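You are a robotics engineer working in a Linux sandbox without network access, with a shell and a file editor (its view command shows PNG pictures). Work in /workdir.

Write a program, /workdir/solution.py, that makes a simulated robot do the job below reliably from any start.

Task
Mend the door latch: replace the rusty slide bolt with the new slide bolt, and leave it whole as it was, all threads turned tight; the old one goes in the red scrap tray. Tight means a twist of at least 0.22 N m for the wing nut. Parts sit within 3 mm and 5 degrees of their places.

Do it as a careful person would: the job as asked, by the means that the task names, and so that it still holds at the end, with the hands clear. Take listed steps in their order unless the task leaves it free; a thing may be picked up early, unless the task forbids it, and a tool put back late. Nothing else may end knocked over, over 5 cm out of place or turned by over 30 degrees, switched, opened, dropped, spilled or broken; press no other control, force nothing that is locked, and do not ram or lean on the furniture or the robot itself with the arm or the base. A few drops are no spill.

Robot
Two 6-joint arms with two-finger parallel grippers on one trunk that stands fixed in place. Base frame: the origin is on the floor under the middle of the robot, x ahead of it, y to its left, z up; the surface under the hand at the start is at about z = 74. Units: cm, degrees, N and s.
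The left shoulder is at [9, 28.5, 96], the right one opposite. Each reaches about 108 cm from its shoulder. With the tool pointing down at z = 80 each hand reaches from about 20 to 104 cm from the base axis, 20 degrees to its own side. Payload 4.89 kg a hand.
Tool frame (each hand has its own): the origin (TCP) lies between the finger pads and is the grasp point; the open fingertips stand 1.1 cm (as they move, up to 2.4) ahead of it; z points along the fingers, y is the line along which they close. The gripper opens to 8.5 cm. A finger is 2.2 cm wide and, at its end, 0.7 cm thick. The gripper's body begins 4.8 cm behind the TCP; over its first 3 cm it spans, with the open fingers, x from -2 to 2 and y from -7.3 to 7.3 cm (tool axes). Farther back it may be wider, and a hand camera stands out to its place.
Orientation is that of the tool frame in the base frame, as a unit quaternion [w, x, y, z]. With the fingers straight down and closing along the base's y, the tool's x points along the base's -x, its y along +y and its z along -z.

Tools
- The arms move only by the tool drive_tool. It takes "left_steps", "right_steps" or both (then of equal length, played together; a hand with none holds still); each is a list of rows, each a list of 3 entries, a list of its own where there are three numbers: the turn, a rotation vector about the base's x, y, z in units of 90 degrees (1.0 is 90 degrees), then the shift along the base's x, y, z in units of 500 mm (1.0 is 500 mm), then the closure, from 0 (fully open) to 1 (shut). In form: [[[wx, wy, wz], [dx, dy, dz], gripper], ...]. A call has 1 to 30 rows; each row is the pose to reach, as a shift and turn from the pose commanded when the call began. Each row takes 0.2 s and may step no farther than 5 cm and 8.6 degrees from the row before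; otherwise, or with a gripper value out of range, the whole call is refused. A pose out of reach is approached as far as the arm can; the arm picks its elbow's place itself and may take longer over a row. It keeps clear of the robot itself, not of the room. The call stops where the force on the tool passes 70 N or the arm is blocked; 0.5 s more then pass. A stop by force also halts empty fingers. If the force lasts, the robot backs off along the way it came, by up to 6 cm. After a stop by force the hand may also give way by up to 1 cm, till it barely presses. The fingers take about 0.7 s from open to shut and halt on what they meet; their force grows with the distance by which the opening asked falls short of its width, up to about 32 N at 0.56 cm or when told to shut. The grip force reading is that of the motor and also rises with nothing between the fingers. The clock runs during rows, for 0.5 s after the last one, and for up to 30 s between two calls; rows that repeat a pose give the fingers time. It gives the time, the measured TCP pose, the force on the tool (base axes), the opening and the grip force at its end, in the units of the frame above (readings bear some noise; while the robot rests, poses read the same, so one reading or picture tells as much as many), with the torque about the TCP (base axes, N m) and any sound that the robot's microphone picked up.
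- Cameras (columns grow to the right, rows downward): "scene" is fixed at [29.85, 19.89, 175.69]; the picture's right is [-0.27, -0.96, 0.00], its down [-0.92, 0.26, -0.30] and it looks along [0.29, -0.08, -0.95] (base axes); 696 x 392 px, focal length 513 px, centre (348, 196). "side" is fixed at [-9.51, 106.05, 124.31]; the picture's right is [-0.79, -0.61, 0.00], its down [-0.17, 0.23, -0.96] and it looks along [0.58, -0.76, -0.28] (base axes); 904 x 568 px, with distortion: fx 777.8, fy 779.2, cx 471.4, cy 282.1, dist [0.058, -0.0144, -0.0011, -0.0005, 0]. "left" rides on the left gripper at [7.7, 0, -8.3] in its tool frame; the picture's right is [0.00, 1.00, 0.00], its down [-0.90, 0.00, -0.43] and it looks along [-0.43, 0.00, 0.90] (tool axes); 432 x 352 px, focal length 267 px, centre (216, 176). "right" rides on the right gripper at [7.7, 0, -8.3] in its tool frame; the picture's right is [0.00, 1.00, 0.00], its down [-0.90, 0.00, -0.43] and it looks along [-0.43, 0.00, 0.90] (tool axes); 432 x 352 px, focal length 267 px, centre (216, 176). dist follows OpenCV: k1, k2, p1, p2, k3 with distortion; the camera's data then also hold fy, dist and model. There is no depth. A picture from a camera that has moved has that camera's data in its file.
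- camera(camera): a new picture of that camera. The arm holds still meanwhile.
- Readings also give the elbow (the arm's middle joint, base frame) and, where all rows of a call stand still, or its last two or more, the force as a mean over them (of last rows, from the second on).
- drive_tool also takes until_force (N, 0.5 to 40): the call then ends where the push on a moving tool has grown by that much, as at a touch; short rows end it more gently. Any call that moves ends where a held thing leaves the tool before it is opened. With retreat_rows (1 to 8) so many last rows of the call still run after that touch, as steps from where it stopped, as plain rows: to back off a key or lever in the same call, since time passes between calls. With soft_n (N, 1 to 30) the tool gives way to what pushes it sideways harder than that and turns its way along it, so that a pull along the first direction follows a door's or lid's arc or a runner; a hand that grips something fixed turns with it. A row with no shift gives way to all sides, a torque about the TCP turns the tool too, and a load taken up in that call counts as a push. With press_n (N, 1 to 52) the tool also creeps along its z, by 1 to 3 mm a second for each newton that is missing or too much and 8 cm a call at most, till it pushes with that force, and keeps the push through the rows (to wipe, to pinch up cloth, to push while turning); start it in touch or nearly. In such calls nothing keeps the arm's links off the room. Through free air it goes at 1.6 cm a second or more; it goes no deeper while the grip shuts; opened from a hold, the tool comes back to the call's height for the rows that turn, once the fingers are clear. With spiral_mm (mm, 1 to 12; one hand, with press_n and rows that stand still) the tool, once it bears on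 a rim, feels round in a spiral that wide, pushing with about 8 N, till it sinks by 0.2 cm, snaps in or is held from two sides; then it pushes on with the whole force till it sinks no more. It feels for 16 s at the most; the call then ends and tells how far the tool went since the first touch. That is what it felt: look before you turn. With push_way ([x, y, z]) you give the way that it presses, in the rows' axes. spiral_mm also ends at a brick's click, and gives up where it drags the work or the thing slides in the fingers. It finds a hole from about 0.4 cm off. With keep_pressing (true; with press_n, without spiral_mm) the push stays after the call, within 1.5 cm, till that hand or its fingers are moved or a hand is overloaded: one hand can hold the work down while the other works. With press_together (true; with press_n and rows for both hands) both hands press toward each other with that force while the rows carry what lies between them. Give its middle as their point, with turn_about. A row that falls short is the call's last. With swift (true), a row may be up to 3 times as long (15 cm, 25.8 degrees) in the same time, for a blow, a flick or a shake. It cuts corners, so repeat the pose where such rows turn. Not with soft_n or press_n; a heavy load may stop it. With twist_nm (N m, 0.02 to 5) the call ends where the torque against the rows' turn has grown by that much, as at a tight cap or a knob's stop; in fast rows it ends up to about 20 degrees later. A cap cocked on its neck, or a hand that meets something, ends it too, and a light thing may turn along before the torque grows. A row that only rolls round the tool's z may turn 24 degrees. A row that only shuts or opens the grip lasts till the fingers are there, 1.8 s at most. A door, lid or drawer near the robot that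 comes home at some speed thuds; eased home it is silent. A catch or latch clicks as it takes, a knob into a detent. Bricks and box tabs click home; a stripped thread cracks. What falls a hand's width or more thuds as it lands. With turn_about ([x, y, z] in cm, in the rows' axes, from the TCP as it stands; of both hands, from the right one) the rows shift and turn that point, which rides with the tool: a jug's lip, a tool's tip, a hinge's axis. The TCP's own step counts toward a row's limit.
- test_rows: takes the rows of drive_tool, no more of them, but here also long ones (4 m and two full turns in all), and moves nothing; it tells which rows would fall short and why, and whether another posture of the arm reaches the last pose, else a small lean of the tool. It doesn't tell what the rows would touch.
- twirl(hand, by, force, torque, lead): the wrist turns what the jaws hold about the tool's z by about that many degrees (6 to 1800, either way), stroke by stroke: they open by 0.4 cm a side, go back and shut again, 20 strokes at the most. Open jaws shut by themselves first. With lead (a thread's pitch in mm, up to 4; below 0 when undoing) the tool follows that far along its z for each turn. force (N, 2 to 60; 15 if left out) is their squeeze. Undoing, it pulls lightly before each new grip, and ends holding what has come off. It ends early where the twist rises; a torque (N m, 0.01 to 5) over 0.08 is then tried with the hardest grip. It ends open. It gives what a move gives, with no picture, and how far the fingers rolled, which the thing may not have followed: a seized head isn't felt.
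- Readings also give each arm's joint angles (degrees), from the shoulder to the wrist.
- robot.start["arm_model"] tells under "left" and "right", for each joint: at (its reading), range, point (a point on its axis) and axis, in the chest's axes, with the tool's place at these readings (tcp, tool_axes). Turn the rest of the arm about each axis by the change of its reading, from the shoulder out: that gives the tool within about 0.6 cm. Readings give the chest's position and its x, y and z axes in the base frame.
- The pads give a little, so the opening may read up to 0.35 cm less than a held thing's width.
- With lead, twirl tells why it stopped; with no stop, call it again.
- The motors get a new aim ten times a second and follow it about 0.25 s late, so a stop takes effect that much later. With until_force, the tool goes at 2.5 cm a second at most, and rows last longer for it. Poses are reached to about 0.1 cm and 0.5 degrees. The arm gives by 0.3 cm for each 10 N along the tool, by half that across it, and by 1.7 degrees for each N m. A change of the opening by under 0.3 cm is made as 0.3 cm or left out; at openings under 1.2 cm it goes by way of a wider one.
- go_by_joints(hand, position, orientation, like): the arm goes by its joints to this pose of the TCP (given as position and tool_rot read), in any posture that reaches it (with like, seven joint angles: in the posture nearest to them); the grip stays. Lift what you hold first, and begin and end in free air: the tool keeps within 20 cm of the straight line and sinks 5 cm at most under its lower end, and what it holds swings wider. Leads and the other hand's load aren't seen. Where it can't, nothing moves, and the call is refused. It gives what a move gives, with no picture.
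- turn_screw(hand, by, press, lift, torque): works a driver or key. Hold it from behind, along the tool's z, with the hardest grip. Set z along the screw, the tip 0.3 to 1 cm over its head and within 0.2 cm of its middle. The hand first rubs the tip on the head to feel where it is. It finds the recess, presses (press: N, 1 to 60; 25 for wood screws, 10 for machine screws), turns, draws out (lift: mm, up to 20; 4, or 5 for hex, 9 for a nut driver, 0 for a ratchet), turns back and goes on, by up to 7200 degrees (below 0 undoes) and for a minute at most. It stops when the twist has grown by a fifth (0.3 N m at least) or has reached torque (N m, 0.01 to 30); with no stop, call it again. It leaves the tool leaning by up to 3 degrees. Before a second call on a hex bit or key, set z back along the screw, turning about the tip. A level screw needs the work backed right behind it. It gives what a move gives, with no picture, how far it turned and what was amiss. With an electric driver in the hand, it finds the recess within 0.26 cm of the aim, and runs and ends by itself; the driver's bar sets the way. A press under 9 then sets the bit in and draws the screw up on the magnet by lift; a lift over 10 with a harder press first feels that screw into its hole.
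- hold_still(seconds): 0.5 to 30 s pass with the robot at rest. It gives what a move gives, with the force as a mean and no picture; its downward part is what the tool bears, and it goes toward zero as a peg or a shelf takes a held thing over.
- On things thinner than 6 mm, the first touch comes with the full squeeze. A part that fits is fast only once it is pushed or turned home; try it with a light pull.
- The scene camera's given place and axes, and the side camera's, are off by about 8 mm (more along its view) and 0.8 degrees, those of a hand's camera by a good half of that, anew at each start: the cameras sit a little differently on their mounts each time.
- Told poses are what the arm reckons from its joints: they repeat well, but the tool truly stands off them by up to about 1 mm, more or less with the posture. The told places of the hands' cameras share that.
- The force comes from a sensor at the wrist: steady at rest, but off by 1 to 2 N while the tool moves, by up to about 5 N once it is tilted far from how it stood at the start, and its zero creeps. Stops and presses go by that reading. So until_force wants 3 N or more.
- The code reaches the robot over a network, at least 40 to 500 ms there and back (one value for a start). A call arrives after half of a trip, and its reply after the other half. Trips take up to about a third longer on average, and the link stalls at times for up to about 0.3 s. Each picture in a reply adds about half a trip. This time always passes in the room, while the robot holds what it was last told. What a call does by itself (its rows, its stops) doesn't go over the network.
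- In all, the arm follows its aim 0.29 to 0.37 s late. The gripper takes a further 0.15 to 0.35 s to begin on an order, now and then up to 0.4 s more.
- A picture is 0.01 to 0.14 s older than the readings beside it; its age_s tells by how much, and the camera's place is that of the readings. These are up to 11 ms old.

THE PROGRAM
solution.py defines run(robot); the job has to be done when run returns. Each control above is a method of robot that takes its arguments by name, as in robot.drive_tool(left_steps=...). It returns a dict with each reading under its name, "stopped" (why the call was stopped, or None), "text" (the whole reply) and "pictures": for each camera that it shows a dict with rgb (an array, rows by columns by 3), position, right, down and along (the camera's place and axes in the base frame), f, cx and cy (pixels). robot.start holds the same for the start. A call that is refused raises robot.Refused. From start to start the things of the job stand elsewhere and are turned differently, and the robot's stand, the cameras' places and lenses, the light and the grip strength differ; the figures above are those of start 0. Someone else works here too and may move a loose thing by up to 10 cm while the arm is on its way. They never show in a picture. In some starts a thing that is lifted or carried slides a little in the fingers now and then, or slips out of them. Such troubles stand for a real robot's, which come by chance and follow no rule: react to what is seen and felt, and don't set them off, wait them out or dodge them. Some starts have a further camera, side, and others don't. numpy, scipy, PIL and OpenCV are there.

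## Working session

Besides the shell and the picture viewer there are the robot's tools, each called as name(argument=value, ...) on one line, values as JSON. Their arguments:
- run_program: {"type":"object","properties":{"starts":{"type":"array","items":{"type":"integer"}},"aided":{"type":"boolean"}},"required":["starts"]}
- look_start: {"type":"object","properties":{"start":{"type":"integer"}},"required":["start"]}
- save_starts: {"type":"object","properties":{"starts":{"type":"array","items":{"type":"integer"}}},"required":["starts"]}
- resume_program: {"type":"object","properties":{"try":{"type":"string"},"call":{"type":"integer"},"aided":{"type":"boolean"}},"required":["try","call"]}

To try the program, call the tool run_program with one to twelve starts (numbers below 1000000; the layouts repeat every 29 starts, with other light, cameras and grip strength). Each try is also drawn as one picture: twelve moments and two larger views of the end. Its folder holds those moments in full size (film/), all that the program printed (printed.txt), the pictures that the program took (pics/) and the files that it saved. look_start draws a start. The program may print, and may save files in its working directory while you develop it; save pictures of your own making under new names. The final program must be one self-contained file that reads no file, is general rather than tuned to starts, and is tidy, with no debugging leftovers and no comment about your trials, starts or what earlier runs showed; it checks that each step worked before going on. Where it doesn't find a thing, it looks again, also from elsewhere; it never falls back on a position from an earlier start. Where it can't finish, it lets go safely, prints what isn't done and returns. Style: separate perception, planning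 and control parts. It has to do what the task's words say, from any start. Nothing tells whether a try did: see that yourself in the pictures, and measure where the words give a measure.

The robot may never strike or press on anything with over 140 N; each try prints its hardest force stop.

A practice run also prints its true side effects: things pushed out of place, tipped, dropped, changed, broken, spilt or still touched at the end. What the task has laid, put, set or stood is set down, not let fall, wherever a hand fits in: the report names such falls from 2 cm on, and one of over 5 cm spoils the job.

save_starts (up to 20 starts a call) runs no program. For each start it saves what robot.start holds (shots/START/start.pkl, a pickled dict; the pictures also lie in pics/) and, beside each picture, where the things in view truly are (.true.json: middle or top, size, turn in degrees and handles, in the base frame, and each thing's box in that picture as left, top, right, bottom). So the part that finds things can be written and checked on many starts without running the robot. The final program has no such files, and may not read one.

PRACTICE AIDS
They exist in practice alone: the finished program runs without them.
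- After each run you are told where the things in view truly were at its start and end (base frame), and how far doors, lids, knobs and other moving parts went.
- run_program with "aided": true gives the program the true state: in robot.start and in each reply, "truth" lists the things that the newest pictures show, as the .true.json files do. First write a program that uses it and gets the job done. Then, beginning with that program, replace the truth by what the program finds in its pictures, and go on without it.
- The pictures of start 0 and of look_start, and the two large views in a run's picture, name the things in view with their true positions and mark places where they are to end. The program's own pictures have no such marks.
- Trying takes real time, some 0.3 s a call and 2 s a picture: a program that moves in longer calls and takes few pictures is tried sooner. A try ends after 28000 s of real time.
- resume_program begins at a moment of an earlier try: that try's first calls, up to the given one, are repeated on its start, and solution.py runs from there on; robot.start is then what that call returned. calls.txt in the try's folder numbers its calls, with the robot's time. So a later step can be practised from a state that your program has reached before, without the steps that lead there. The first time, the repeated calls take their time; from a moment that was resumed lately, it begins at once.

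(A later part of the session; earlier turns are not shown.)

run_program(starts=[0,5,11,16,19,21,10,14,31,44], aided=true)

```text
start 0: the program ran to its end; ended at 589 s after 249 calls; force stops 0; side effects: none; picture: runs/010_start0/film.png
truly, at the start (base frame, cm): new slide bolt middle [57.8, 30.5, 76.0], turned -159.0 degrees; latch cover middle [69.5, 10.0, 78.7], turned -90.0 degrees; wing nut middle [65.1, 10.0, 78.8], turned -90.0 degrees; wing nut middle [73.9, 10.0, 78.8], turned -90.0 degrees; rusty slide bolt middle [69.5, 10.8, 78.6], turned -90.0 degrees; red scrap tray top [70.5, -17.5, 74.4], turned -90.0 degrees; red scrap tray middle [70.5, -17.5, 75.5], turned -90.0 degrees
truly, at the end (base frame, cm): new slide bolt middle [69.4, 11.4, 78.6], turned -90.0 degrees; latch cover middle [69.3, 8.8, 80.1], turned -90.0 degrees; wing nut middle [62.2, 9.9, 77.6], turned -97.0 degrees; wing nut middle [73.1, 5.8, 79.1], turned -7.0 degrees; rusty slide bolt middle [70.6, -17.5, 76.4], turned 0.0 degrees; red scrap tray top [70.5, -17.5, 74.4], turned -90.0 degrees
.04] F [0.1, -0.1, 1.9] M [-0.03, 0.09, 0.01] w 0.0 gf 26.0 stopped in row 15 (left hand): the held thing left the tool; the comma 
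tight t 551.9 p [73.89  9.94 81.96] e [ 0.02 -0.03  0.01] rot [34.44  0.11  0.03] F [0.6, 0.5, 0.4] M [-0.1, 0.07, 0.02] w 0.0 gf 25.3  
tight t 553.7 p [73.88  9.94 81.96] e [ 0.01 -0.03  0.01] rot [30.27  0.11  0.03] F [0.8, 0.3, 0.5] M [-0.08, 0.11, 0.02] w 0.0 gf 25.8  
tight t 555.5 p [73.88  9.93 81.96] e [ 0.01 -0.04  0.01] rot [26.24  0.11  0.03] F [1.1, 0.2, 0.4] M [-0.06, 0.13, 0.01] w 0.0 gf 25.3  
tight t 557.4 p [73.87  9.93 81.95] e [ 0.   -0.04  0.  ] rot [22.6   0.11  0.02] F [0.9, 0.3, 0.6] M [-0.06, 0.1, 0.01] w 0.0 gf 26.3  
tight t 559.2 p [73.87  9.92 81.95] e [ 0.   -0.05  0.  ] rot [18.64  0.11  0.02] F [1.0, 0.8, 0.9] M [-0.14, 0.13, 0.02] w 0.0 gf 25.5  
tight t 561.0 p [73.87  9.92 81.95] e [ 0.   -0.05  0.  ] rot [14.36  0.11  0.01] F [0.5, 0.3, 0.8] M [-0.06, 0.05, 0.01] w 0.0 gf 26.4  
tight t 562.9 p [73.87  9.92 81.95] e [ 0.   -0.05  0.  ] rot [10.44  0.11  0.01] F [0.9, -0.1, 0.7] M [-0.02, 0.11, 0.0] w 0.0 gf 25.5  
tight t 564.7 p [73.86  9.91 81.95] e [-0.01 -0.06  0.  ] rot [6.31 0.11 0.01] F [0.5, 0.3, 0.3] M [-0.06, 0.06, 0.02] w 0.0 gf 26.2  
tight t 566.5 p [73.86  9.91 81.94] e [-0.01 -0.06 -0.01] rot [2.29 0.11 0.  ] F [0.7, 0.2, 0.7] M [-0.06, 0.09, 0.02] w 0.0 gf 26.2  
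tight t 568.4 p [73.86  9.9  81.94] e [-0.01 -0.07 -0.01] rot [-1.6   0.23 -0.12] F [0.7, 0.4, 0.6] M [-0.09, 0.1, -0.01] w 0.0 gf 26.2  
tight t 570.2 p [73.87  9.98 81.93] e [ 0.    0.01 -0.02] rot [-5.62  0.22 -0.13] F [1.0, 0.4, 0.4] M [-0.09, 0.12, 0.01] w 0.0 gf 26.4  
tight t 572.0 p [73.87  9.97 81.92] e [ 0.    0.   -0.03] rot [-9.76  0.22 -0.13] F [1.1, 0.2, 0.7] M [-0.07, 0.13, 0.0] w 0.0 gf 25.5  
tight t 573.9 p [73.86  9.97 81.92] e [-0.01  0.   -0.03] rot [-13.44   0.21  -0.14] F [0.9, 0.1, 0.6] M [-0.04, 0.12, 0.03] w 0.0 gf 25.9  
tight t 575.7 p [73.86  9.97 81.92] e [-0.01  0.   -0.03] rot [-17.49   0.23  -0.03] F [1.1, 0.1, 0.6] M [-0.05, 0.13, 0.0] w 0.0 gf 25.9  
still t 576.9 p [73.86  9.97 81.92] e [-0.01  0.   -0.03] rot [-17.49   0.23  -0.03] F [0.9, 0.2, 0.6] M [-0.06, 0.1, 0.0] w 0.0 gf 26.1  
still t 578.1 p [73.86  9.97 81.92] e [-0.01  0.   -0.03] rot [-17.49   0.23  -0.03] F [0.9, 0.1, 0.5] M [-0.05, 0.1, 0.0] w 0.0 gf 26.0  
[([62.2, 9.9, 77.6], -97.0, 90, [76.2, 79.1]), ([73.1, 5.8, 79.1], -7.0, 75, [77.4, 80.9])] [([69.4, 11.4, 78.6], -90.0, 0, [76.6, 80.6])]
real 1020.862457036972

start 5: the program ran to its end; ended at 636 s after 250 calls; force stops 0; side effects: none; picture: runs/010_start5/film.png
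truly, at the start (base frame, cm): new slide bolt middle [57.1, -6.9, 76.0], turned -45.0 degrees; latch cover middle [74.5, -10.0, 78.7], turned -90.0 degrees; wing nut middle [70.1, -10.0, 78.8], turned -90.0 degrees; wing nut middle [78.9, -10.0, 78.8], turned -90.0 degrees; rusty slide bolt middle [74.5, -9.2, 78.6], turned -90.0 degrees; red scrap tray top [75.5, -37.5, 74.4], turned -90.0 degrees; red scrap tray middle [75.5, -37.5, 75.5], turned -90.0 degrees
truly, at the end (base frame, cm): new slide bolt middle [71.5, -8.8, 78.1], turned -89.0 degrees; latch cover middle [69.2, -10.0, 80.1], turned -96.0 degrees; wing nut middle [64.5, -4.4, 75.1], turned 107.0 degrees; wing nut middle [52.1, -11.0, 74.8], turned -92.0 degrees; rusty slide bolt middle [75.6, -37.5, 76.4], turned 0.0 degrees; red scrap tray top [75.5, -37.5, 74.4], turned -90.0 degrees
 12 (right hand): the held thing left the tool; the comm 
tight t 596.3 p [ 78.95 -10.01  81.46] e [ 0.01 -0.04  0.  ] rot [86.19 -0.17 -0.16] F [-0.5, 0.5, 0.5] M [-0.06, -0.07, -0.01] w 0.0 gf 15.0  
tight t 598.3 p [ 78.95 -10.01  81.47] e [ 0.01 -0.04  0.01] rot [81.89 -0.17 -0.15] F [-1.0, 0.3, 0.0] M [-0.08, -0.14, 0.0] w 0.0 gf 15.0  
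tight t 600.3 p [ 78.95 -10.01  81.47] e [ 0.01 -0.04  0.01] rot [77.98 -0.18 -0.14] F [-0.9, 0.4, 0.1] M [-0.08, -0.13, 0.01] w 0.0 gf 14.6  
tight t 602.3 p [ 78.96 -10.01  81.47] e [ 0.02 -0.04  0.01] rot [74.06 -0.27 -0.21] F [-0.4, 0.0, 0.7] M [0.0, -0.07, 0.0] w 0.0 gf 15.0  
tight t 604.3 p [ 78.96 -10.01  81.47] e [ 0.02 -0.04  0.01] rot [69.89 -0.19 -0.13] F [-0.8, 0.4, 0.4] M [-0.08, -0.12, 0.01] w 0.0 gf 15.3  
tight t 606.3 p [ 78.96 -10.01  81.47] e [ 0.02 -0.04  0.01] rot [66.01 -0.13 -0.22] F [-0.8, 0.6, 0.6] M [-0.08, -0.1, 0.0] w 0.0 gf 15.2  
tight t 608.3 p [ 78.96 -10.01  81.47] e [ 0.02 -0.04  0.01] rot [62.26 -0.14 -0.22] F [-0.8, 1.2, 0.6] M [-0.17, -0.1, 0.01] w 0.0 gf 14.8  
tight t 610.3 p [ 78.96 -10.01  81.48] e [ 0.02 -0.04  0.02] rot [58.15 -0.14 -0.21] F [0.1, 0.8, 0.4] M [-0.12, 0.0, 0.01] w 0.0 gf 14.8  
tight t 612.3 p [ 78.96 -10.01  81.48] e [ 0.02 -0.04  0.02] rot [54.   -0.15 -0.21] F [-0.2, 1.1, -0.2] M [-0.15, -0.01, 0.01] w 0.0 gf 14.7  
tight t 614.3 p [ 78.97 -10.02  81.48] e [ 0.03 -0.05  0.02] rot [50.16 -0.16 -0.2 ] F [-0.4, 1.0, 0.7] M [-0.13, -0.04, 0.02] w 0.0 gf 15.0  
tight t 616.3 p [ 78.97 -10.01  81.49] e [ 0.03 -0.04  0.03] rot [46.05 -0.17 -0.2 ] F [-0.8, 1.0, 0.4] M [-0.14, -0.11, 0.02] w 0.0 gf 14.7  
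tight t 618.3 p [ 78.97 -10.02  81.49] e [ 0.03 -0.05  0.03] rot [41.94 -0.17 -0.19] F [-0.6, 0.5, -0.1] M [-0.07, -0.08, 0.0] w 0.0 gf 15.1  
tight t 620.3 p [ 78.97 -10.02  81.5 ] e [ 0.03 -0.05  0.04] rot [38.17 -0.18 -0.18] F [-0.6, 1.5, 0.4] M [-0.22, -0.08, 0.0] w 0.0 gf 14.8  
tight t 622.3 p [ 78.98 -10.02  81.46] e [ 0.04 -0.05  0.  ] rot [33.97 -0.19 -0.18] F [-0.8, 0.5, 0.2] M [-0.1, -0.11, 0.0] w 0.0 gf 14.4  
still t 623.6 p [ 78.98 -10.02  81.46] e [ 0.04 -0.05  0.  ] rot [33.97 -0.19 -0.18] F [-0.5, 0.5, 0.2] M [-0.07, -0.08, 0.0] w 0.0 gf 14.5  
still t 624.9 p [ 78.98 -10.02  81.46] e [ 0.04 -0.05  0.  ] rot [33.97 -0.19 -0.18] F [-0.9, 0.6, 0.2] M [-0.09, -0.13, 0.0] w 0.0 gf 15.3  
[([64.5, -4.4, 75.1], 107.0, 0, [74.0, 76.2]), ([52.1, -11.0, 74.8], -92.0, 90, [73.4, 76.3])] [([71.5, -8.8, 78.1], -89.0, 96, [76.3, 79.8])]
real 1264.8929471969604

start 11: the program ran to its end; ended at 576 s after 245 calls; force stops 0; side effects: none; picture: runs/010_start11/film.png
truly, at the start (base frame, cm): new slide bolt middle [67.6, 31.0, 76.0], turned 39.0 degrees; latch cover middle [79.5, 10.0, 78.7], turned -90.0 degrees; wing nut middle [75.1, 10.0, 78.8], turned -90.0 degrees; wing nut middle [83.9, 10.0, 78.8], turned -90.0 degrees; rusty slide bolt middle [79.5, 10.8, 78.6], turned -90.0 degrees; red scrap tray top [80.5, -17.5, 74.4], turned -90.0 degrees; red scrap tray middle [80.5, -17.5, 75.5], turned -90.0 degrees
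truly, at the end (base frame, cm): new slide bolt middle [79.4, 12.0, 78.6], turned -90.0 degrees; latch cover middle [79.3, 12.2, 80.0], turned -96.0 degrees; wing nut middle [76.4, 13.8, 79.6], turned -23.0 degrees; wing nut middle [83.6, 1.6, 77.1], turned -27.0 degrees; rusty slide bolt middle [79.1, -18.4, 76.4], turned 0.0 degrees; red scrap tray top [80.5, -17.5, 74.4], turned -90.0 degrees
4, 1.0] M [-0.12, 0.01, 0.04] w 0.0 gf 22.0 stopped in row 15 (left hand): the held thing left the tool; the comma 
tight t 538.7 p [83.93 10.01 81.82] e [ 0.03 -0.08  0.03] rot [34.91  0.14 -0.07] F [1.2, 1.6, 1.1] M [-0.22, 0.15, 0.05] w 0.0 gf 22.5  
tight t 540.5 p [83.93 10.03 81.83] e [ 0.03 -0.06  0.04] rot [30.85  0.03 -0.11] F [0.8, 1.0, -0.2] M [-0.12, 0.09, 0.02] w 0.0 gf 22.3  
tight t 542.4 p [83.95 10.02 81.83] e [ 0.05 -0.07  0.04] rot [26.93  0.16 -0.2 ] F [0.9, 0.5, 0.7] M [-0.06, 0.09, 0.03] w 0.0 gf 22.5  
tight t 544.4 p [83.96 10.01 81.8 ] e [ 0.06 -0.08  0.01] rot [22.84  0.16 -0.2 ] F [0.5, -0.4, 1.7] M [-0.04, -0.05, 0.05] w 0.0 gf 22.4  
tight t 546.2 p [83.95 10.01 81.83] e [ 0.05 -0.08  0.04] rot [18.89  0.15 -0.21] F [1.0, 0.7, 0.3] M [-0.09, 0.08, 0.03] w 0.0 gf 22.4  
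tight t 548.1 p [83.94 10.01 81.84] e [ 0.04 -0.08  0.05] rot [14.93  0.14 -0.21] F [1.1, 1.0, 0.0] M [-0.12, 0.17, 0.05] w 0.0 gf 22.9  
tight t 550.0 p [83.96 10.   81.83] e [ 0.06 -0.09  0.04] rot [11.02  0.15 -0.33] F [0.5, 1.2, 0.5] M [-0.15, 0.04, 0.04] w 0.0 gf 22.2  
tight t 551.9 p [83.97  9.98 81.8 ] e [ 0.07 -0.11  0.01] rot [ 6.88  0.14 -0.34] F [0.7, -0.3, 1.2] M [-0.03, -0.03, 0.05] w 0.0 gf 22.4  
tight t 553.8 p [83.94 10.07 81.81] e [ 0.04 -0.02  0.02] rot [ 2.98  0.24 -0.34] F [1.1, 0.9, -0.8] M [-0.13, 0.13, 0.03] w 0.0 gf 22.4  
tight t 555.7 p [83.94 10.07 81.81] e [ 0.04 -0.02  0.02] rot [-0.92  0.23 -0.35] F [0.5, 1.4, -0.1] M [-0.21, 0.0, 0.02] w 0.0 gf 22.7  
tight t 557.5 p [83.94 10.06 81.82] e [ 0.04 -0.03  0.03] rot [-5.04  0.21 -0.35] F [-0.3, 0.4, -0.7] M [-0.08, -0.07, 0.04] w 0.0 gf 22.7  
tight t 559.4 p [83.94 10.06 81.83] e [ 0.04 -0.03  0.04] rot [-9.06  0.21 -0.25] F [0.6, 0.9, 0.3] M [-0.12, 0.06, 0.04] w 0.0 gf 22.6  
tight t 561.3 p [83.96 10.07 81.8 ] e [ 0.06 -0.02  0.01] rot [-13.1    0.09  -0.24] F [1.2, 1.8, 1.7] M [-0.14, 0.0, 0.06] w 0.0 gf 22.8  
tight t 563.1 p [83.95 10.09 81.86] e [0.05 0.   0.07] rot [-17.14   0.08  -0.24] F [0.6, 1.0, 0.5] M [-0.08, 0.05, 0.05] w 0.0 gf 22.6  
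still t 564.4 p [83.95 10.09 81.86] e [0.05 0.   0.07] rot [-17.14   0.08  -0.24] F [0.7, 1.0, 0.6] M [-0.08, 0.07, 0.04] w 0.0 gf 22.2  
still t 565.6 p [83.95 10.09 81.86] e [0.05 0.   0.07] rot [-17.14   0.08  -0.24] F [0.9, 1.0, 0.6] M [-0.09, 0.09, 0.05] w 0.0 gf 22.4  
[([76.4, 13.8, 79.6], -23.0, 13, [78.2, 81.0]), ([83.6, 1.6, 77.1], -27.0, 90, [75.7, 78.6])] [([79.4, 12.0, 78.6], -90.0, 0, [76.6, 80.6])]
real 1089.3367822170258

start 16: the program ran to its end; ended at 626 s after 245 calls; force stops 0; side effects: none; picture: runs/010_start16/film.png
truly, at the start (base frame, cm): new slide bolt middle [69.7, 28.2, 76.0], turned 94.0 degrees; latch cover middle [79.5, 0.0, 78.7], turned -90.0 degrees; wing nut middle [75.1, 0.0, 78.8], turned -90.0 degrees; wing nut middle [83.9, 0.0, 78.8], turned -90.0 degrees; rusty slide bolt middle [79.5, 0.8, 78.6], turned -90.0 degrees; red scrap tray top [80.5, -27.5, 74.4], turned -90.0 degrees; red scrap tray middle [80.5, -27.5, 75.5], turned -90.0 degrees
truly, at the end (base frame, cm): new slide bolt middle [75.9, 28.6, 76.0], turned 102.0 degrees; latch cover middle [81.9, 8.7, 78.5], turned -92.0 degrees; wing nut middle [76.5, 1.6, 77.4], turned -52.0 degrees; wing nut middle [83.9, 0.0, 78.8], turned 88.0 degrees; rusty slide bolt middle [80.6, -27.5, 76.4], turned 0.0 degrees; red scrap tray top [80.5, -27.5, 74.4], turned -90.0 degrees
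, 0.6] M [0.15, 0.03, 0.06] w 1.67 gf 23.5  
do2 t 548.3 p [83.96  0.23 80.94] e [ 0.    0.32 -0.02] rot [-90.     0.32   0.16] F [3.0, 5.3, 0.9] M [0.1, -0.02, 0.06] w 1.67 gf 23.3  
do3 t 554.9 p [83.99  0.23 80.87] e [ 0.03  0.32 -0.03] rot [-90.16   0.16  -0.  ] F [2.4, 5.5, 1.1] M [0.2, -0.08, 0.06] w 1.67 gf 24.4  
do4 t 561.4 p [83.98  0.21 80.84] e [0.02 0.3  0.  ] rot [-90.     0.24   0.08] F [2.6, 4.6, 0.5] M [0.15, -0.07, 0.07] w 1.67 gf 23.3  
do5 t 567.6 p [83.99  0.21 80.74] e [ 0.03  0.3  -0.04] rot [-90.16   0.08   0.08] F [3.1, 5.6, 0.4] M [0.15, -0.03, 0.09] w 1.67 gf 23.7  
do6 t 574.1 p [83.98  0.25 80.69] e [ 0.02  0.34 -0.02] rot [-90.     0.24   0.08] F [2.7, 4.8, 0.6] M [0.11, -0.03, 0.07] w 1.67 gf 24.2  
do7 t 580.5 p [83.99  0.24 80.7 ] e [0.03 0.33 0.05] rot [-90.16   0.24   0.08] F [3.4, 5.1, 0.4] M [0.13, -0.03, 0.06] w 1.67 gf 23.7  
do8 t 587.0 p [83.99  0.23 80.6 ] e [0.03 0.32 0.01] rot [-90.16   0.     0.16] F [1.7, 5.2, 1.0] M [0.14, -0.04, 0.04] w 1.67 gf 24.2  
do9 t 593.3 p [84.    0.2  80.48] e [ 0.04  0.29 -0.05] rot [-89.84   0.24   0.08] F [2.8, 5.4, 0.5] M [0.13, -0.08, 0.08] w 1.67 gf 23.7  
do10 t 599.9 p [83.98  0.02 80.46] e [ 0.02  0.11 -0.  ] rot [-90.08  -0.08   0.24] F [4.8, 0.2, 0.6] M [0.06, -0.13, 0.03] w 1.6 gf 23.5  
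do11 t 605.2 p [83.91 -0.09 80.44] e [-0.05  0.    0.  ] rot [70.37 -0.44 -0.17] F [0.3, -1.2, 0.7] M [-0.01, -0.06, -0.23] w 1.6 gf 23.9 stopped in row 15 (left hand): the torque grew by the amount asked; th 
tight t 607.0 p [83.91 -0.06 80.44] e [-0.05  0.03  0.  ] rot [67.   -0.22 -0.29] F [-0.4, 0.2, 0.9] M [0.07, -0.01, 0.07] w 1.56 gf 24.0  
tight t 608.8 p [83.9  -0.05 80.44] e [-0.06  0.04  0.  ] rot [63.09 -0.29 -0.18] F [-0.4, 0.1, 0.1] M [0.07, -0.04, 0.32] w 1.6 gf 23.8  
tight t 610.7 p [83.93 -0.02 80.43] e [-0.03  0.07 -0.01] rot [59.75 -0.3  -0.17] F [0.8, 0.5, 0.1] M [0.03, -0.02, 0.43] w 1.67 gf 24.1  
tight t 612.5 p [83.97  0.01 80.42] e [ 0.01  0.1  -0.02] rot [56.05 -0.15  0.05] F [1.0, -0.9, 0.3] M [0.08, 0.02, 0.8] w 1.77 gf 24.3  
still t 613.8 p [83.97  0.01 80.42] e [ 0.01  0.1  -0.02] rot [56.05 -0.15  0.05] F [1.1, -0.8, 0.1] M [0.06, 0.03, 0.71] w 1.77 gf 24.3  
still t 615.0 p [83.97  0.01 80.42] e [ 0.01  0.1  -0.02] rot [55.95 -0.15  0.05] F [1.2, -0.8, 0.7] M [0.06, 0.06, 0.77] w 1.77 gf 24.0  
[([76.5, 1.6, 77.4], -52.0, 90, [76.0, 78.9]), ([83.9, 0.0, 78.8], 88.0, 0, [77.7, 79.8])] [([75.9, 28.6, 76.0], 102.0, 0, [74.0, 78.0])]
real 1042.2444293498993

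start 19: the program ran to its end; ended at 538 s after 239 calls; force stops 0; side effects: none; picture: runs/010_start19/film.png
truly, at the start (base frame, cm): new slide bolt middle [90.7, 35.3, 76.0], turned -41.0 degrees; latch cover middle [74.5, 5.0, 78.7], turned -90.0 degrees; wing nut middle [70.1, 5.0, 78.8], turned -90.0 degrees; wing nut middle [78.9, 5.0, 78.8], turned -90.0 degrees; rusty slide bolt middle [74.5, 5.8, 78.6], turned -90.0 degrees; red scrap tray top [75.5, -22.5, 74.4], turned -90.0 degrees; red scrap tray middle [75.5, -22.5, 75.5], turned -90.0 degrees
truly, at the end (base frame, cm): new slide bolt middle [74.5, 5.8, 78.6], turned -90.0 degrees; latch cover middle [74.5, 5.1, 78.7], turned -90.0 degrees; wing nut middle [70.1, 5.0, 78.8], turned 53.0 degrees; wing nut middle [79.8, 6.5, 78.5], turned -27.0 degrees; rusty slide bolt middle [75.6, -22.6, 76.4], turned 0.0 degrees; red scrap tray top [75.5, -22.5, 74.4], turned -90.0 degrees
t [55.54 -0.09 -0.57] F [-0.6, 0.8, 0.8] M [-0.1, -0.04, 0.0] w 0.0 gf 23.2 stopped in row 14 (left hand): the held thing left the tool; the comma 
tight t 503.7 p [79.    5.07 81.82] e [0.06 0.02 0.01] rot [51.59 -0.11 -0.56] F [-0.9, 0.4, -1.1] M [-0.07, -0.13, -0.01] w 0.0 gf 23.3  
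tight t 505.4 p [78.99  5.07 81.82] e [0.05 0.02 0.01] rot [47.65 -0.13 -0.56] F [-0.1, 0.5, -0.8] M [-0.07, -0.02, 0.0] w 0.0 gf 24.3  
tight t 507.1 p [78.99  5.07 81.82] e [0.05 0.02 0.01] rot [43.69 -0.11 -0.66] F [-0.1, 0.5, -0.7] M [-0.06, -0.01, -0.01] w 0.0 gf 23.8  
tight t 508.9 p [78.99  5.07 81.82] e [0.05 0.02 0.01] rot [39.73 -0.13 -0.66] F [-0.3, 1.3, -0.7] M [-0.18, -0.05, 0.01] w 0.0 gf 23.6  
tight t 510.7 p [78.98  5.07 81.82] e [0.04 0.02 0.01] rot [35.64 -0.19 -0.54] F [-0.8, 0.2, -1.0] M [-0.03, -0.13, 0.01] w 0.0 gf 23.7  
tight t 512.5 p [78.98  5.07 81.82] e [0.04 0.02 0.01] rot [31.58 -0.17 -0.65] F [0.5, 0.8, -0.5] M [-0.11, 0.06, 0.0] w 0.0 gf 23.8  
tight t 514.2 p [78.98  5.08 81.82] e [0.04 0.03 0.01] rot [27.91 -0.2  -0.64] F [-0.5, -0.4, -0.3] M [0.05, -0.03, 0.01] w 0.0 gf 23.5  
tight t 515.9 p [78.98  5.08 81.82] e [0.04 0.03 0.01] rot [23.77 -0.22 -0.63] F [-0.5, 0.7, -1.0] M [-0.09, -0.07, 0.0] w 0.0 gf 23.2  
tight t 517.7 p [79.07  5.05 81.82] e [0.13 0.   0.01] rot [19.7  -0.24 -0.62] F [-0.4, 0.9, -1.1] M [-0.14, -0.06, 0.01] w 0.0 gf 23.9  
tight t 519.5 p [79.07  5.05 81.82] e [0.13 0.   0.01] rot [15.74 -0.15 -0.6 ] F [0.4, 0.1, 0.0] M [-0.01, 0.05, 0.01] w 0.0 gf 23.6  
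tight t 521.2 p [79.07  5.05 81.82] e [0.13 0.   0.01] rot [11.71 -0.17 -0.59] F [0.3, -0.2, -0.3] M [0.02, 0.04, -0.01] w 0.0 gf 23.0  
tight t 523.0 p [79.07  5.05 81.82] e [0.13 0.   0.01] rot [ 7.57 -0.19 -0.59] F [-0.3, 0.8, -0.4] M [-0.11, -0.04, -0.01] w 0.0 gf 23.2  
tight t 524.7 p [78.98  5.06 81.82] e [0.04 0.01 0.01] rot [ 3.56 -0.21 -0.47] F [0.0, 0.5, 1.7] M [-0.1, 0.08, 0.0] w 0.0 gf 23.6  
tight t 526.4 p [78.98  5.06 81.81] e [0.04 0.01 0.  ] rot [-0.46 -0.23 -0.46] F [-0.6, -0.3, 0.2] M [0.05, -0.1, -0.01] w 0.0 gf 23.1  
still t 527.7 p [78.98  5.06 81.81] e [0.04 0.01 0.  ] rot [-0.46 -0.23 -0.46] F [-0.7, -0.3, -0.2] M [0.04, -0.1, 0.0] w 0.0 gf 23.7  
still t 528.8 p [78.98  5.06 81.81] e [0.04 0.01 0.  ] rot [-0.46 -0.23 -0.46] F [-0.5, -0.1, 0.2] M [0.02, -0.08, 0.0] w 0.0 gf 24.1  
[([70.1, 5.0, 78.8], 53.0, 0, [77.7, 79.8]), ([79.8, 6.3, 78.5], -28.0, 90, [77.1, 80.0])] [([74.5, 5.8, 78.6], -90.0, 0, [76.6, 80.6])]
real 970.9955208301544

start 21: the program ran to its end; ended at 630 s after 255 calls; force stops 0; side effects: none; picture: runs/010_start21/film.png
truly, at the start (base frame, cm): new slide bolt middle [37.0, 25.8, 76.0], turned -24.0 degrees; latch cover middle [64.5, 10.0, 78.7], turned -90.0 degrees; wing nut middle [60.1, 10.0, 78.8], turned -90.0 degrees; wing nut middle [68.9, 10.0, 78.8], turned -90.0 degrees; rusty slide bolt middle [64.5, 10.8, 78.6], turned -90.0 degrees; red scrap tray top [65.5, -17.5, 74.4], turned -90.0 degrees; red scrap tray middle [65.5, -17.5, 75.5], turned -90.0 degrees; leaflet middle [87.0, 15.6, 87.3], turned -80.0 degrees
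truly, at the end (base frame, cm): new slide bolt middle [64.5, 10.8, 78.6], turned -90.0 degrees; latch cover middle [48.8, 8.3, 76.7], turned -86.0 degrees; wing nut middle [53.1, 7.6, 75.2], turned 43.0 degrees; wing nut middle [75.0, 8.4, 75.1], turned -113.0 degrees; rusty slide bolt middle [65.6, -17.5, 76.4], turned 0.0 degrees; red scrap tray top [65.5, -17.5, 74.4], turned -90.0 degrees
25.5  
tight t 592.0 p [68.87 10.02 81.6 ] e [-0.04 -0.01  0.03] rot [-93.97   0.26   0.4 ] F [-0.3, -0.3, -0.1] M [0.07, -0.04, -0.02] w 0.0 gf 26.0  
tight t 593.7 p [68.87 10.02 81.6 ] e [-0.04 -0.01  0.03] rot [-97.7    0.19   0.47] F [0.3, -0.1, 0.2] M [0.04, 0.01, -0.02] w 0.0 gf 25.4  
tight t 595.5 p [68.87 10.02 81.6 ] e [-0.04 -0.01  0.03] rot [-102.02    0.21    0.47] F [-0.6, -0.6, -0.6] M [0.08, -0.08, -0.01] w 0.0 gf 25.6  
tight t 597.3 p [68.87 10.02 81.6 ] e [-0.04 -0.01  0.03] rot [-105.69    0.23    0.46] F [-0.1, 0.1, 0.1] M [0.0, -0.04, -0.02] w 0.0 gf 25.9  
tight t 599.1 p [68.86 10.02 81.59] e [-0.05 -0.01  0.03] rot [-109.95    0.15    0.38] F [0.0, -0.6, -0.3] M [0.1, -0.01, -0.01] w 0.0 gf 25.8  
tight t 600.9 p [68.86 10.03 81.59] e [-0.05  0.    0.03] rot [-113.67    0.23    0.28] F [-0.1, -0.2, 0.0] M [0.03, -0.03, -0.01] w 0.0 gf 25.9  
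tight t 602.7 p [68.86 10.03 81.59] e [-0.05  0.    0.03] rot [-117.84    0.24    0.28] F [0.1, -0.4, 0.2] M [0.1, 0.0, 0.0] w 0.0 gf 26.0  
tight t 604.5 p [68.86 10.03 81.58] e [-0.05  0.    0.02] rot [-121.95    0.25    0.27] F [-0.4, 0.1, -0.1] M [0.01, -0.06, -0.02] w 0.0 gf 25.9  
tight t 606.2 p [68.86 10.03 81.58] e [-0.05  0.    0.02] rot [-125.59    0.25    0.26] F [0.1, -0.4, -0.1] M [0.07, 0.01, -0.02] w 0.0 gf 25.6  
tight t 608.0 p [68.85 10.03 81.58] e [-0.06  0.    0.02] rot [-129.84    0.21    0.35] F [-0.3, -0.6, 0.1] M [0.11, -0.04, -0.01] w 0.0 gf 26.0  
tight t 609.8 p [68.84 10.03 81.58] e [-0.07  0.    0.02] rot [-133.84    0.23    0.35] F [0.3, -0.2, -0.3] M [0.05, 0.06, -0.01] w 0.0 gf 26.0  
tight t 611.6 p [68.84 10.03 81.58] e [-0.07  0.    0.02] rot [-137.55    0.24    0.34] F [-0.3, -0.6, -0.1] M [0.11, -0.06, 0.01] w 0.0 gf 25.4  
tight t 613.4 p [68.86 10.03 81.59] e [-0.05  0.    0.03] rot [-141.93    0.25    0.33] F [0.3, -0.3, 0.2] M [0.08, 0.05, -0.04] w 0.0 gf 26.0  
tight t 615.2 p [68.86 10.03 81.59] e [-0.05  0.    0.03] rot [-145.56    0.15    0.29] F [-0.1, -0.2, -0.1] M [0.05, -0.03, 0.0] w 0.0 gf 26.3  
still t 616.4 p [68.86 10.03 81.59] e [-0.05  0.    0.03] rot [-145.56    0.15    0.29] F [-0.3, -0.5, -0.1] M [0.09, -0.05, 0.01] w 0.0 gf 25.7  
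still t 617.6 p [68.86 10.03 81.59] e [-0.05  0.    0.03] rot [-145.56    0.15    0.29] F [-0.3, -0.7, 0.2] M [0.11, -0.05, 0.0] w 0.0 gf 25.4  
[([53.1, 7.6, 75.2], 43.0, 11, [73.7, 76.7]), ([75.0, 8.4, 75.1], -113.0, 0, [74.0, 76.2])] [([64.5, 10.8, 78.6], -90.0, 0, [76.6, 80.6])]
real 1110.8900125026703

start 10: the program ran to its end; ended at 687 s after 246 calls; force stops 2, the hardest at 70 N; side effects: none; picture: runs/010_start10/film.png
truly, at the start (base frame, cm): new slide bolt middle [72.9, 17.5, 76.0], turned -8.0 degrees; latch cover middle [69.5, -5.0, 78.7], turned -90.0 degrees; wing nut middle [65.1, -5.0, 78.8], turned -90.0 degrees; wing nut middle [73.9, -5.0, 78.8], turned -90.0 degrees; rusty slide bolt middle [69.5, -4.2, 78.6], turned -90.0 degrees; red scrap tray top [70.5, -32.5, 74.4], turned -90.0 degrees; red scrap tray middle [70.5, -32.5, 75.5], turned -90.0 degrees; leaflet middle [96.7, -12.9, 87.3], turned -92.0 degrees
truly, at the end (base frame, cm): new slide bolt middle [69.4, -4.3, 78.6], turned -90.0 degrees; latch cover middle [69.5, -5.0, 78.8], turned -90.0 degrees; wing nut middle [65.1, -5.0, 79.0], turned -156.0 degrees; wing nut middle [73.9, -5.0, 78.8], turned 47.0 degrees; rusty slide bolt middle [70.6, -32.5, 76.4], turned 0.0 degrees; red scrap tray top [70.5, -32.5, 74.4], turned -90.0 degrees; red scrap tray middle [70.5, -32.5, 75.5], turned -90.0 degrees
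8 p [73.89 -4.91 80.68] e [-0.03  0.2  -0.07] rot [-90.16   0.08   0.08] F [0.6, 2.9, 0.1] M [0.0, 0.13, -0.01] w 1.67 gf 35.4  stops so far: 2, the hardest at 70 N
do7 t 634.4 p [73.89 -4.92 80.64] e [-0.03  0.19 -0.05] rot [-90.08   0.24   0.08] F [2.9, 4.0, 0.2] M [0.05, 0.19, 0.0] w 1.67 gf 35.8  stops so far: 2, the hardest at 70 N
do8 t 641.2 p [73.9  -4.94 80.59] e [-0.02  0.17 -0.04] rot [-90.16   0.57   0.24] F [1.6, 3.9, 0.1] M [0.02, 0.02, 0.01] w 1.67 gf 36.0  stops so far: 2, the hardest at 70 N
do9 t 648.0 p [73.92 -4.94 80.54] e [ 0.    0.17 -0.02] rot [-90.16   0.49  -0.  ] F [2.7, 3.8, 0.0] M [0.06, 0.1, 0.02] w 1.67 gf 36.2  stops so far: 2, the hardest at 70 N
do10 t 654.7 p [73.9  -4.95 80.46] e [-0.02  0.16 -0.04] rot [-90.16   0.08   0.08] F [-0.1, 2.4, 0.3] M [-0.01, 0.11, 0.07] w 1.67 gf 35.7  stops so far: 2, the hardest at 70 N
do11 t 660.5 p [73.86 -5.02 80.46] e [-0.06  0.09  0.  ] rot [33.35  0.08  0.14] F [0.0, 0.8, -0.1] M [0.05, 0.06, -0.33] w 1.65 gf 35.2 stopped in row 16 (right hand): the torque grew by the amount asked; t stops so far: 2, the hardest at 70 N
tight t 662.7 p [73.84 -5.02 80.46] e [-0.08  0.09  0.  ] rot [32.27  0.11  0.03] F [0.2, 0.1, 0.7] M [-0.05, 0.17, -0.14] w 1.59 gf 35.9  stops so far: 2, the hardest at 70 N
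tight t 664.9 p [73.84 -5.01 80.46] e [-0.08  0.1   0.  ] rot [28.71  0.11  0.03] F [0.7, 0.3, 0.2] M [-0.05, 0.03, 0.0] w 1.57 gf 35.5  stops so far: 2, the hardest at 70 N
tight t 667.0 p [73.84 -5.01 80.46] e [-0.08  0.1   0.  ] rot [24.71  0.11  0.02] F [0.7, -0.5, 0.1] M [0.05, 0.14, 0.18] w 1.59 gf 35.6  stops so far: 2, the hardest at 70 N
tight t 669.1 p [73.87 -5.   80.46] e [-0.05  0.11  0.  ] rot [21.32  0.09  0.13] F [2.0, -0.9, 1.1] M [-0.09, 0.29, 0.35] w 1.65 gf 35.4  stops so far: 2, the hardest at 70 N
tight t 671.3 p [73.88 -5.   80.46] e [-0.04  0.11  0.  ] rot [17.72 -0.02  0.11] F [2.3, 0.3, 0.4] M [-0.19, 0.09, 0.59] w 1.65 gf 35.3  stops so far: 2, the hardest at 70 N
still t 672.7 p [73.88 -4.99 80.46] e [-0.04  0.12  0.  ] rot [17.49 -0.02  0.11] F [1.3, 0.0, 0.0] M [0.21, -0.09, 0.51] w 1.65 gf 36.2  stops so far: 2, the hardest at 70 N
still t 674.2 p [73.88 -4.99 80.46] e [-0.04  0.12  0.  ] rot [17.36 -0.02  0.11] F [2.5, 0.7, 0.1] M [-0.11, 0.03, 0.47] w 1.65 gf 35.6  stops so far: 2, the hardest at 70 N
[([65.1, -5.0, 79.0], -156.0, 0, [77.9, 80.1]), ([73.9, -5.0, 78.8], 47.0, 0, [77.7, 79.8])] [([69.4, -4.3, 78.6], -90.0, 0, [76.6, 80.6])]
real 1234.750342130661

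start 14: the program ran to its end; ended at 603 s after 242 calls; force stops 0; side effects: none; picture: runs/010_start14/film.png
truly, at the start (base frame, cm): new slide bolt middle [66.8, 34.0, 76.0], turned -119.0 degrees; latch cover middle [64.5, -5.0, 78.7], turned -90.0 degrees; wing nut middle [60.1, -5.0, 78.8], turned -90.0 degrees; wing nut middle [68.9, -5.0, 78.8], turned -90.0 degrees; rusty slide bolt middle [64.5, -4.2, 78.6], turned -90.0 degrees; red scrap tray top [65.5, -32.5, 74.4], turned -90.0 degrees; red scrap tray middle [65.5, -32.5, 75.5], turned -90.0 degrees
truly, at the end (base frame, cm): new slide bolt middle [66.0, 19.0, 77.0], turned -108.0 degrees; latch cover middle [64.5, -4.9, 78.7], turned -90.0 degrees; wing nut middle [60.1, -5.0, 78.8], turned 42.0 degrees; wing nut middle [68.9, -5.0, 78.8], turned 46.0 degrees; rusty slide bolt middle [65.7, -32.5, 76.4], turned 0.0 degrees; red scrap tray top [65.5, -32.5, 74.4], turned -90.0 degrees; red scrap tray middle [65.5, -32.5, 75.5], turned -90.0 degrees
-0.01, 0.04] w 1.68 gf 44.1  
do4 t 536.0 p [68.92 -5.05 80.87] e [ 0.03 -0.05  0.05] rot [-89.92   0.    -0.16] F [0.5, 0.1, 0.8] M [-0.02, 0.06, 0.03] w 1.68 gf 44.4  
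do5 t 542.4 p [68.93 -5.04 80.83] e [ 0.04 -0.04  0.08] rot [-89.84   0.08  -0.41] F [0.8, 0.0, 0.8] M [0.01, 0.07, 0.01] w 1.68 gf 44.4  
do6 t 548.8 p [68.93 -5.04 80.79] e [ 0.04 -0.04  0.1 ] rot [-90.16   0.16  -0.16] F [1.0, -0.5, 0.6] M [0.08, 0.05, 0.04] w 1.68 gf 44.8  
do7 t 555.1 p [68.92 -5.06 80.68] e [ 0.03 -0.06  0.05] rot [-89.84   0.     0.  ] F [0.2, -0.5, 1.0] M [0.05, 0.03, 0.02] w 1.68 gf 45.5  
do8 t 562.5 p [68.93 -5.06 80.66] e [ 0.04 -0.06  0.09] rot [-89.84  -0.08  -0.24] F [0.0, -0.6, 0.8] M [0.04, 0.04, -0.04] w 1.68 gf 45.0  
do9 t 569.1 p [68.93 -5.03 80.52] e [ 0.04 -0.03  0.02] rot [-90.    -0.24  -0.08] F [0.4, -0.3, 1.1] M [0.03, 0.04, 0.04] w 1.68 gf 44.8  
do10 t 575.5 p [68.93 -5.05 80.47] e [ 0.04 -0.05  0.03] rot [-89.68  -0.08  -0.24] F [0.4, -0.3, 1.0] M [0.01, 0.09, 0.12] w 1.68 gf 44.9  
do11 t 581.1 p [68.92 -5.03 80.47] e [ 0.03 -0.03  0.  ] rot [38.54 -0.22 -0.08] F [0.2, 0.0, 1.0] M [0.03, 0.06, -0.39] w 1.65 gf 44.8 stopped in row 16 (right hand): the torque grew by the amount asked; t 
tight t 582.9 p [68.92 -5.03 80.47] e [ 0.03 -0.03  0.  ] rot [35.38 -0.22 -0.07] F [1.0, -0.1, 1.0] M [0.17, 0.21, -0.14] w 1.65 gf 45.1  
tight t 584.6 p [68.92 -5.03 80.47] e [ 0.03 -0.03  0.  ] rot [31.69 -0.22 -0.06] F [0.7, 0.1, 0.9] M [-0.02, -0.11, -0.08] w 1.61 gf 45.4  
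tight t 586.4 p [68.93 -5.03 80.47] e [ 0.04 -0.03  0.  ] rot [28.13 -0.22 -0.06] F [0.0, -0.7, 1.2] M [0.22, 0.08, 0.17] w 1.57 gf 45.1  
tight t 588.1 p [68.92 -5.03 80.47] e [ 0.03 -0.03  0.  ] rot [24.35 -0.25  0.06] F [0.0, -1.0, 1.6] M [-0.11, 0.11, 0.32] w 1.61 gf 45.4  
tight t 589.9 p [68.92 -5.04 80.46] e [ 0.03 -0.04 -0.01] rot [20.62 -0.23 -0.04] F [-1.1, -1.6, 2.2] M [0.17, 0.11, 0.45] w 1.65 gf 44.5  
tight t 591.6 p [68.92 -5.04 80.46] e [ 0.03 -0.04 -0.01] rot [16.68 -0.21 -0.15] F [2.4, 0.4, 0.7] M [-0.17, 0.13, 0.73] w 1.65 gf 44.8  
still t 592.8 p [68.92 -5.04 80.46] e [ 0.03 -0.04 -0.01] rot [16.44 -0.21 -0.15] F [1.9, 0.3, 0.3] M [0.12, -0.03, 0.66] w 1.65 gf 44.6  
still t 593.9 p [68.92 -5.04 80.46] e [ 0.03 -0.04 -0.01] rot [16.44 -0.21 -0.15] F [-0.3, -1.4, 1.2] M [0.39, 0.01, 0.53] w 1.65 gf 45.1  
[([60.1, -5.0, 78.8], 42.0, 0, [77.7, 79.8]), ([68.9, -5.0, 78.8], 46.0, 0, [77.7, 79.8])] [([66.0, 19.0, 77.0], -108.0, 6, [74.0, 80.0])]
real 1101.6546721458435

start 31: the program ran to its end; ended at 570 s after 246 calls; force stops 0; side effects: none; picture: runs/010_start31/film.png
truly, at the start (base frame, cm): new slide bolt middle [43.0, 23.5, 76.0], turned 92.0 degrees; latch cover middle [69.5, 10.0, 78.7], turned -90.0 degrees; wing nut middle [65.1, 10.0, 78.8], turned -90.0 degrees; wing nut middle [73.9, 10.0, 78.8], turned -90.0 degrees; rusty slide bolt middle [69.5, 10.8, 78.6], turned -90.0 degrees; red scrap tray top [70.5, -17.5, 74.4], turned -90.0 degrees; red scrap tray middle [70.5, -17.5, 75.5], turned -90.0 degrees
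truly, at the end (base frame, cm): new slide bolt middle [69.4, 11.3, 78.6], turned -90.0 degrees; latch cover middle [69.4, 11.3, 80.3], turned -91.0 degrees; wing nut middle [66.2, 11.1, 80.4], turned 96.0 degrees; wing nut middle [75.4, 8.4, 77.7], turned -107.0 degrees; rusty slide bolt middle [70.6, -17.5, 76.4], turned 0.0 degrees; red scrap tray top [70.5, -17.5, 74.4], turned -90.0 degrees
1] e [0.62 0.01 0.09] rot [-88.06  -0.1    0.89] F [3.9, -0.3, 0.1] M [-0.14, -0.35, 0.15] w 0.4 gf 25.6  
tight t 534.0 p [74.58 10.04 82.4 ] e [0.69 0.03 0.08] rot [-91.94   0.01   0.65] F [4.8, -0.6, 0.3] M [-0.08, -0.43, 0.19] w 0.44 gf 25.9  
tight t 535.8 p [74.56 10.03 82.46] e [0.67 0.02 0.14] rot [-95.84  -0.02   1.22] F [6.3, -0.2, 0.5] M [-0.19, -0.38, 0.21] w 0.44 gf 26.1  
tight t 537.6 p [74.59 10.06 82.48] e [0.7  0.05 0.16] rot [-99.82   0.17   1.04] F [7.0, 0.3, 1.7] M [-0.15, -0.31, 0.21] w 0.48 gf 26.5  
tight t 539.4 p [74.62 10.02 82.51] e [0.73 0.01 0.19] rot [-104.06   -0.09    1.24] F [5.9, -0.2, 2.4] M [-0.12, -0.38, 0.2] w 0.48 gf 26.7  
tight t 541.2 p [74.59 10.01 82.56] e [0.7  0.   0.24] rot [-107.98   -0.12    1.33] F [6.2, -0.6, 3.0] M [-0.04, -0.34, 0.2] w 0.52 gf 27.5  
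tight t 543.0 p [74.57 10.   82.5 ] e [ 0.68 -0.01  0.18] rot [-112.02   -0.01    1.24] F [5.0, -0.2, 2.0] M [-0.01, -0.19, 0.14] w 0.52 gf 27.2  
tight t 544.5 p [74.38 10.03 82.29] e [0. 0. 0.] rot [-115.99   -0.21    0.55] F [-0.2, 0.8, -0.9] M [-0.11, -0.03, 0.01] w 0.0 gf 23.9 stopped in row 5 (left hand): the held thing left the tool; the comman 
tight t 546.3 p [74.39 10.03 82.3 ] e [0.01 0.   0.01] rot [-119.74   -0.19    0.55] F [-0.8, 0.5, -0.6] M [-0.07, -0.11, 0.0] w 0.0 gf 24.5  
tight t 548.1 p [74.38 10.02 82.3 ] e [ 0.   -0.01  0.01] rot [-124.05   -0.17    0.56] F [-0.4, 0.7, -0.4] M [-0.1, -0.07, 0.01] w 0.0 gf 24.0  
tight t 549.9 p [74.38 10.02 82.3 ] e [ 0.   -0.01  0.01] rot [-127.9    -0.2     0.67] F [-0.7, 0.6, -0.5] M [-0.08, -0.09, 0.0] w 0.0 gf 24.1  
tight t 552.0 p [74.38 10.02 82.3 ] e [ 0.   -0.01  0.01] rot [-131.84   -0.13    0.57] F [-0.8, 0.4, -0.5] M [-0.08, -0.1, 0.01] w 0.0 gf 24.2  
tight t 553.8 p [74.38 10.01 82.3 ] e [ 0.   -0.02  0.01] rot [-135.95   -0.21    0.53] F [-0.8, 1.0, -0.3] M [-0.14, -0.12, 0.01] w 0.0 gf 24.1  
tight t 555.6 p [74.38 10.01 82.3 ] e [ 0.   -0.02  0.01] rot [-139.87   -0.24    0.65] F [-0.8, 0.7, -0.5] M [-0.11, -0.1, 0.01] w 0.0 gf 23.8  
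still t 556.7 p [74.38 10.01 82.31] e [ 0.   -0.02  0.02] rot [-139.87   -0.24    0.65] F [-0.8, 0.6, -0.4] M [-0.08, -0.12, 0.02] w 0.0 gf 24.0  
still t 557.8 p [74.38 10.01 82.31] e [ 0.   -0.02  0.02] rot [-139.87   -0.24    0.65] F [-0.7, 0.6, -0.3] M [-0.08, -0.09, 0.03] w 0.0 gf 24.5  
[([66.2, 11.1, 80.4], 96.0, 0, [79.3, 81.5]), ([75.4, 8.4, 77.7], -107.0, 0, [76.6, 78.8])] [([69.4, 11.3, 78.6], -90.0, 0, [76.6, 80.6])]
real 1129.440059185028

start 44: the program ran to its end; ended at 567 s after 241 calls; force stops 0; side effects: none; picture: runs/010_start44/film.png
truly, at the start (base frame, cm): new slide bolt middle [46.8, 9.2, 76.0], turned -40.0 degrees; latch cover middle [74.5, -10.0, 78.7], turned -90.0 degrees; wing nut middle [70.1, -10.0, 78.8], turned -90.0 degrees; wing nut middle [78.9, -10.0, 78.8], turned -90.0 degrees; rusty slide bolt middle [74.5, -9.2, 78.6], turned -90.0 degrees; red scrap tray top [75.5, -37.5, 74.4], turned -90.0 degrees; red scrap tray middle [75.5, -37.5, 75.5], turned -90.0 degrees
truly, at the end (base frame, cm): new slide bolt middle [74.6, -9.1, 78.6], turned -90.0 degrees; latch cover middle [74.6, -10.1, 78.8], turned -90.0 degrees; wing nut middle [73.2, -11.9, 78.8], turned -6.0 degrees; wing nut middle [78.9, -10.0, 78.8], turned 47.0 degrees; rusty slide bolt middle [75.6, -37.4, 76.4], turned 0.0 degrees; red scrap tray top [75.5, -37.5, 74.4], turned -90.0 degrees
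 e [-0.06 -0.05  0.05] rot [-89.68  -0.16   0.16] F [-0.4, 0.5, -0.1] M [-0.08, 0.0, 0.03] w 1.67 gf 25.5  
do5 t 504.9 p [78.92 -9.98 80.85] e [-0.02 -0.01  0.03] rot [-89.84  -0.32   0.32] F [-0.4, 0.9, 0.0] M [-0.11, -0.03, 0.04] w 1.67 gf 25.6  
do6 t 511.3 p [ 78.89 -10.02  80.79] e [-0.05 -0.05  0.04] rot [-89.68  -0.16   0.32] F [-0.9, 0.8, 0.3] M [-0.1, -0.13, 0.02] w 1.67 gf 25.7  
do7 t 517.5 p [ 78.89 -10.04  80.74] e [-0.05 -0.07  0.05] rot [-89.68  -0.24   0.4 ] F [-1.1, 0.6, -0.5] M [-0.09, -0.09, 0.04] w 1.67 gf 25.6  
do8 t 523.9 p [ 78.89 -10.    80.68] e [-0.05 -0.03  0.05] rot [-89.68  -0.16   0.32] F [-0.1, 0.7, 0.0] M [-0.06, -0.01, 0.03] w 1.67 gf 26.3  
do9 t 531.1 p [ 78.89 -10.01  80.68] e [-0.05 -0.04  0.12] rot [-89.84  -0.16   0.32] F [-0.3, 0.4, 2.4] M [-0.08, 0.06, -0.02] w 1.67 gf 25.8  
do10 t 538.4 p [ 78.9  -10.01  80.46] e [-0.04 -0.04 -0.04] rot [-90.    -0.08   0.24] F [-0.3, 0.7, 0.2] M [-0.08, -0.06, 0.02] w 1.67 gf 26.2  
do11 t 543.9 p [ 78.93 -10.01  80.59] e [-0.01 -0.04  0.  ] rot [38.03 -0.22  0.29] F [-0.4, 0.5, -0.4] M [-0.05, 0.0, -0.18] w 1.67 gf 25.4 stopped in row 16 (right hand): the torque grew by the amount asked; t 
tight t 546.5 p [ 78.93 -10.02  80.59] e [-0.01 -0.05  0.  ] rot [35.64 -0.18  0.18] F [-0.9, 0.3, 2.2] M [-0.13, -0.06, -0.02] w 1.63 gf 25.7  
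tight t 548.3 p [ 78.93 -10.02  80.58] e [-0.01 -0.05 -0.01] rot [31.8  -0.17  0.19] F [-0.4, 0.3, 2.5] M [-0.07, 0.02, 0.0] w 1.63 gf 25.6  
tight t 550.1 p [ 78.93 -10.01  80.57] e [-0.01 -0.04 -0.02] rot [27.77 -0.17  0.19] F [-0.7, 0.2, 3.0] M [-0.05, -0.1, 0.01] w 1.6 gf 25.8  
tight t 551.9 p [ 78.93 -10.02  80.57] e [-0.01 -0.05 -0.02] rot [24.24 -0.27  0.18] F [-0.8, 1.1, 2.9] M [-0.22, -0.09, 0.13] w 1.56 gf 26.1  
tight t 553.7 p [ 78.92 -10.02  80.56] e [-0.02 -0.05 -0.03] rot [20.17 -0.27  0.19] F [-0.7, 0.6, 2.8] M [0.02, -0.02, 0.27] w 1.6 gf 25.4  
tight t 555.5 p [ 78.91 -10.02  80.55] e [-0.03 -0.05 -0.04] rot [16.91 -0.26  0.19] F [-1.1, -0.7, 3.7] M [-0.27, 0.09, 0.53] w 1.67 gf 25.9  
still t 556.6 p [ 78.91 -10.02  80.55] e [-0.03 -0.05 -0.04] rot [16.68 -0.24  0.08] F [-2.2, -0.9, 4.3] M [-0.06, -0.03, 0.42] w 1.67 gf 25.6  
still t 557.9 p [ 78.91 -10.02  80.55] e [-0.03 -0.05 -0.04] rot [16.55 -0.24  0.08] F [-1.6, 0.3, 3.1] M [0.16, -0.28, 0.45] w 1.67 gf 25.2  
[([73.2, -11.9, 78.8], -6.0, 0, [77.7, 79.9]), ([78.9, -10.0, 78.8], 47.0, 0, [77.7, 79.8])] [([74.6, -9.1, 78.6], -90.0, 0, [76.6, 80.6])]
real 1045.9177403450012
```

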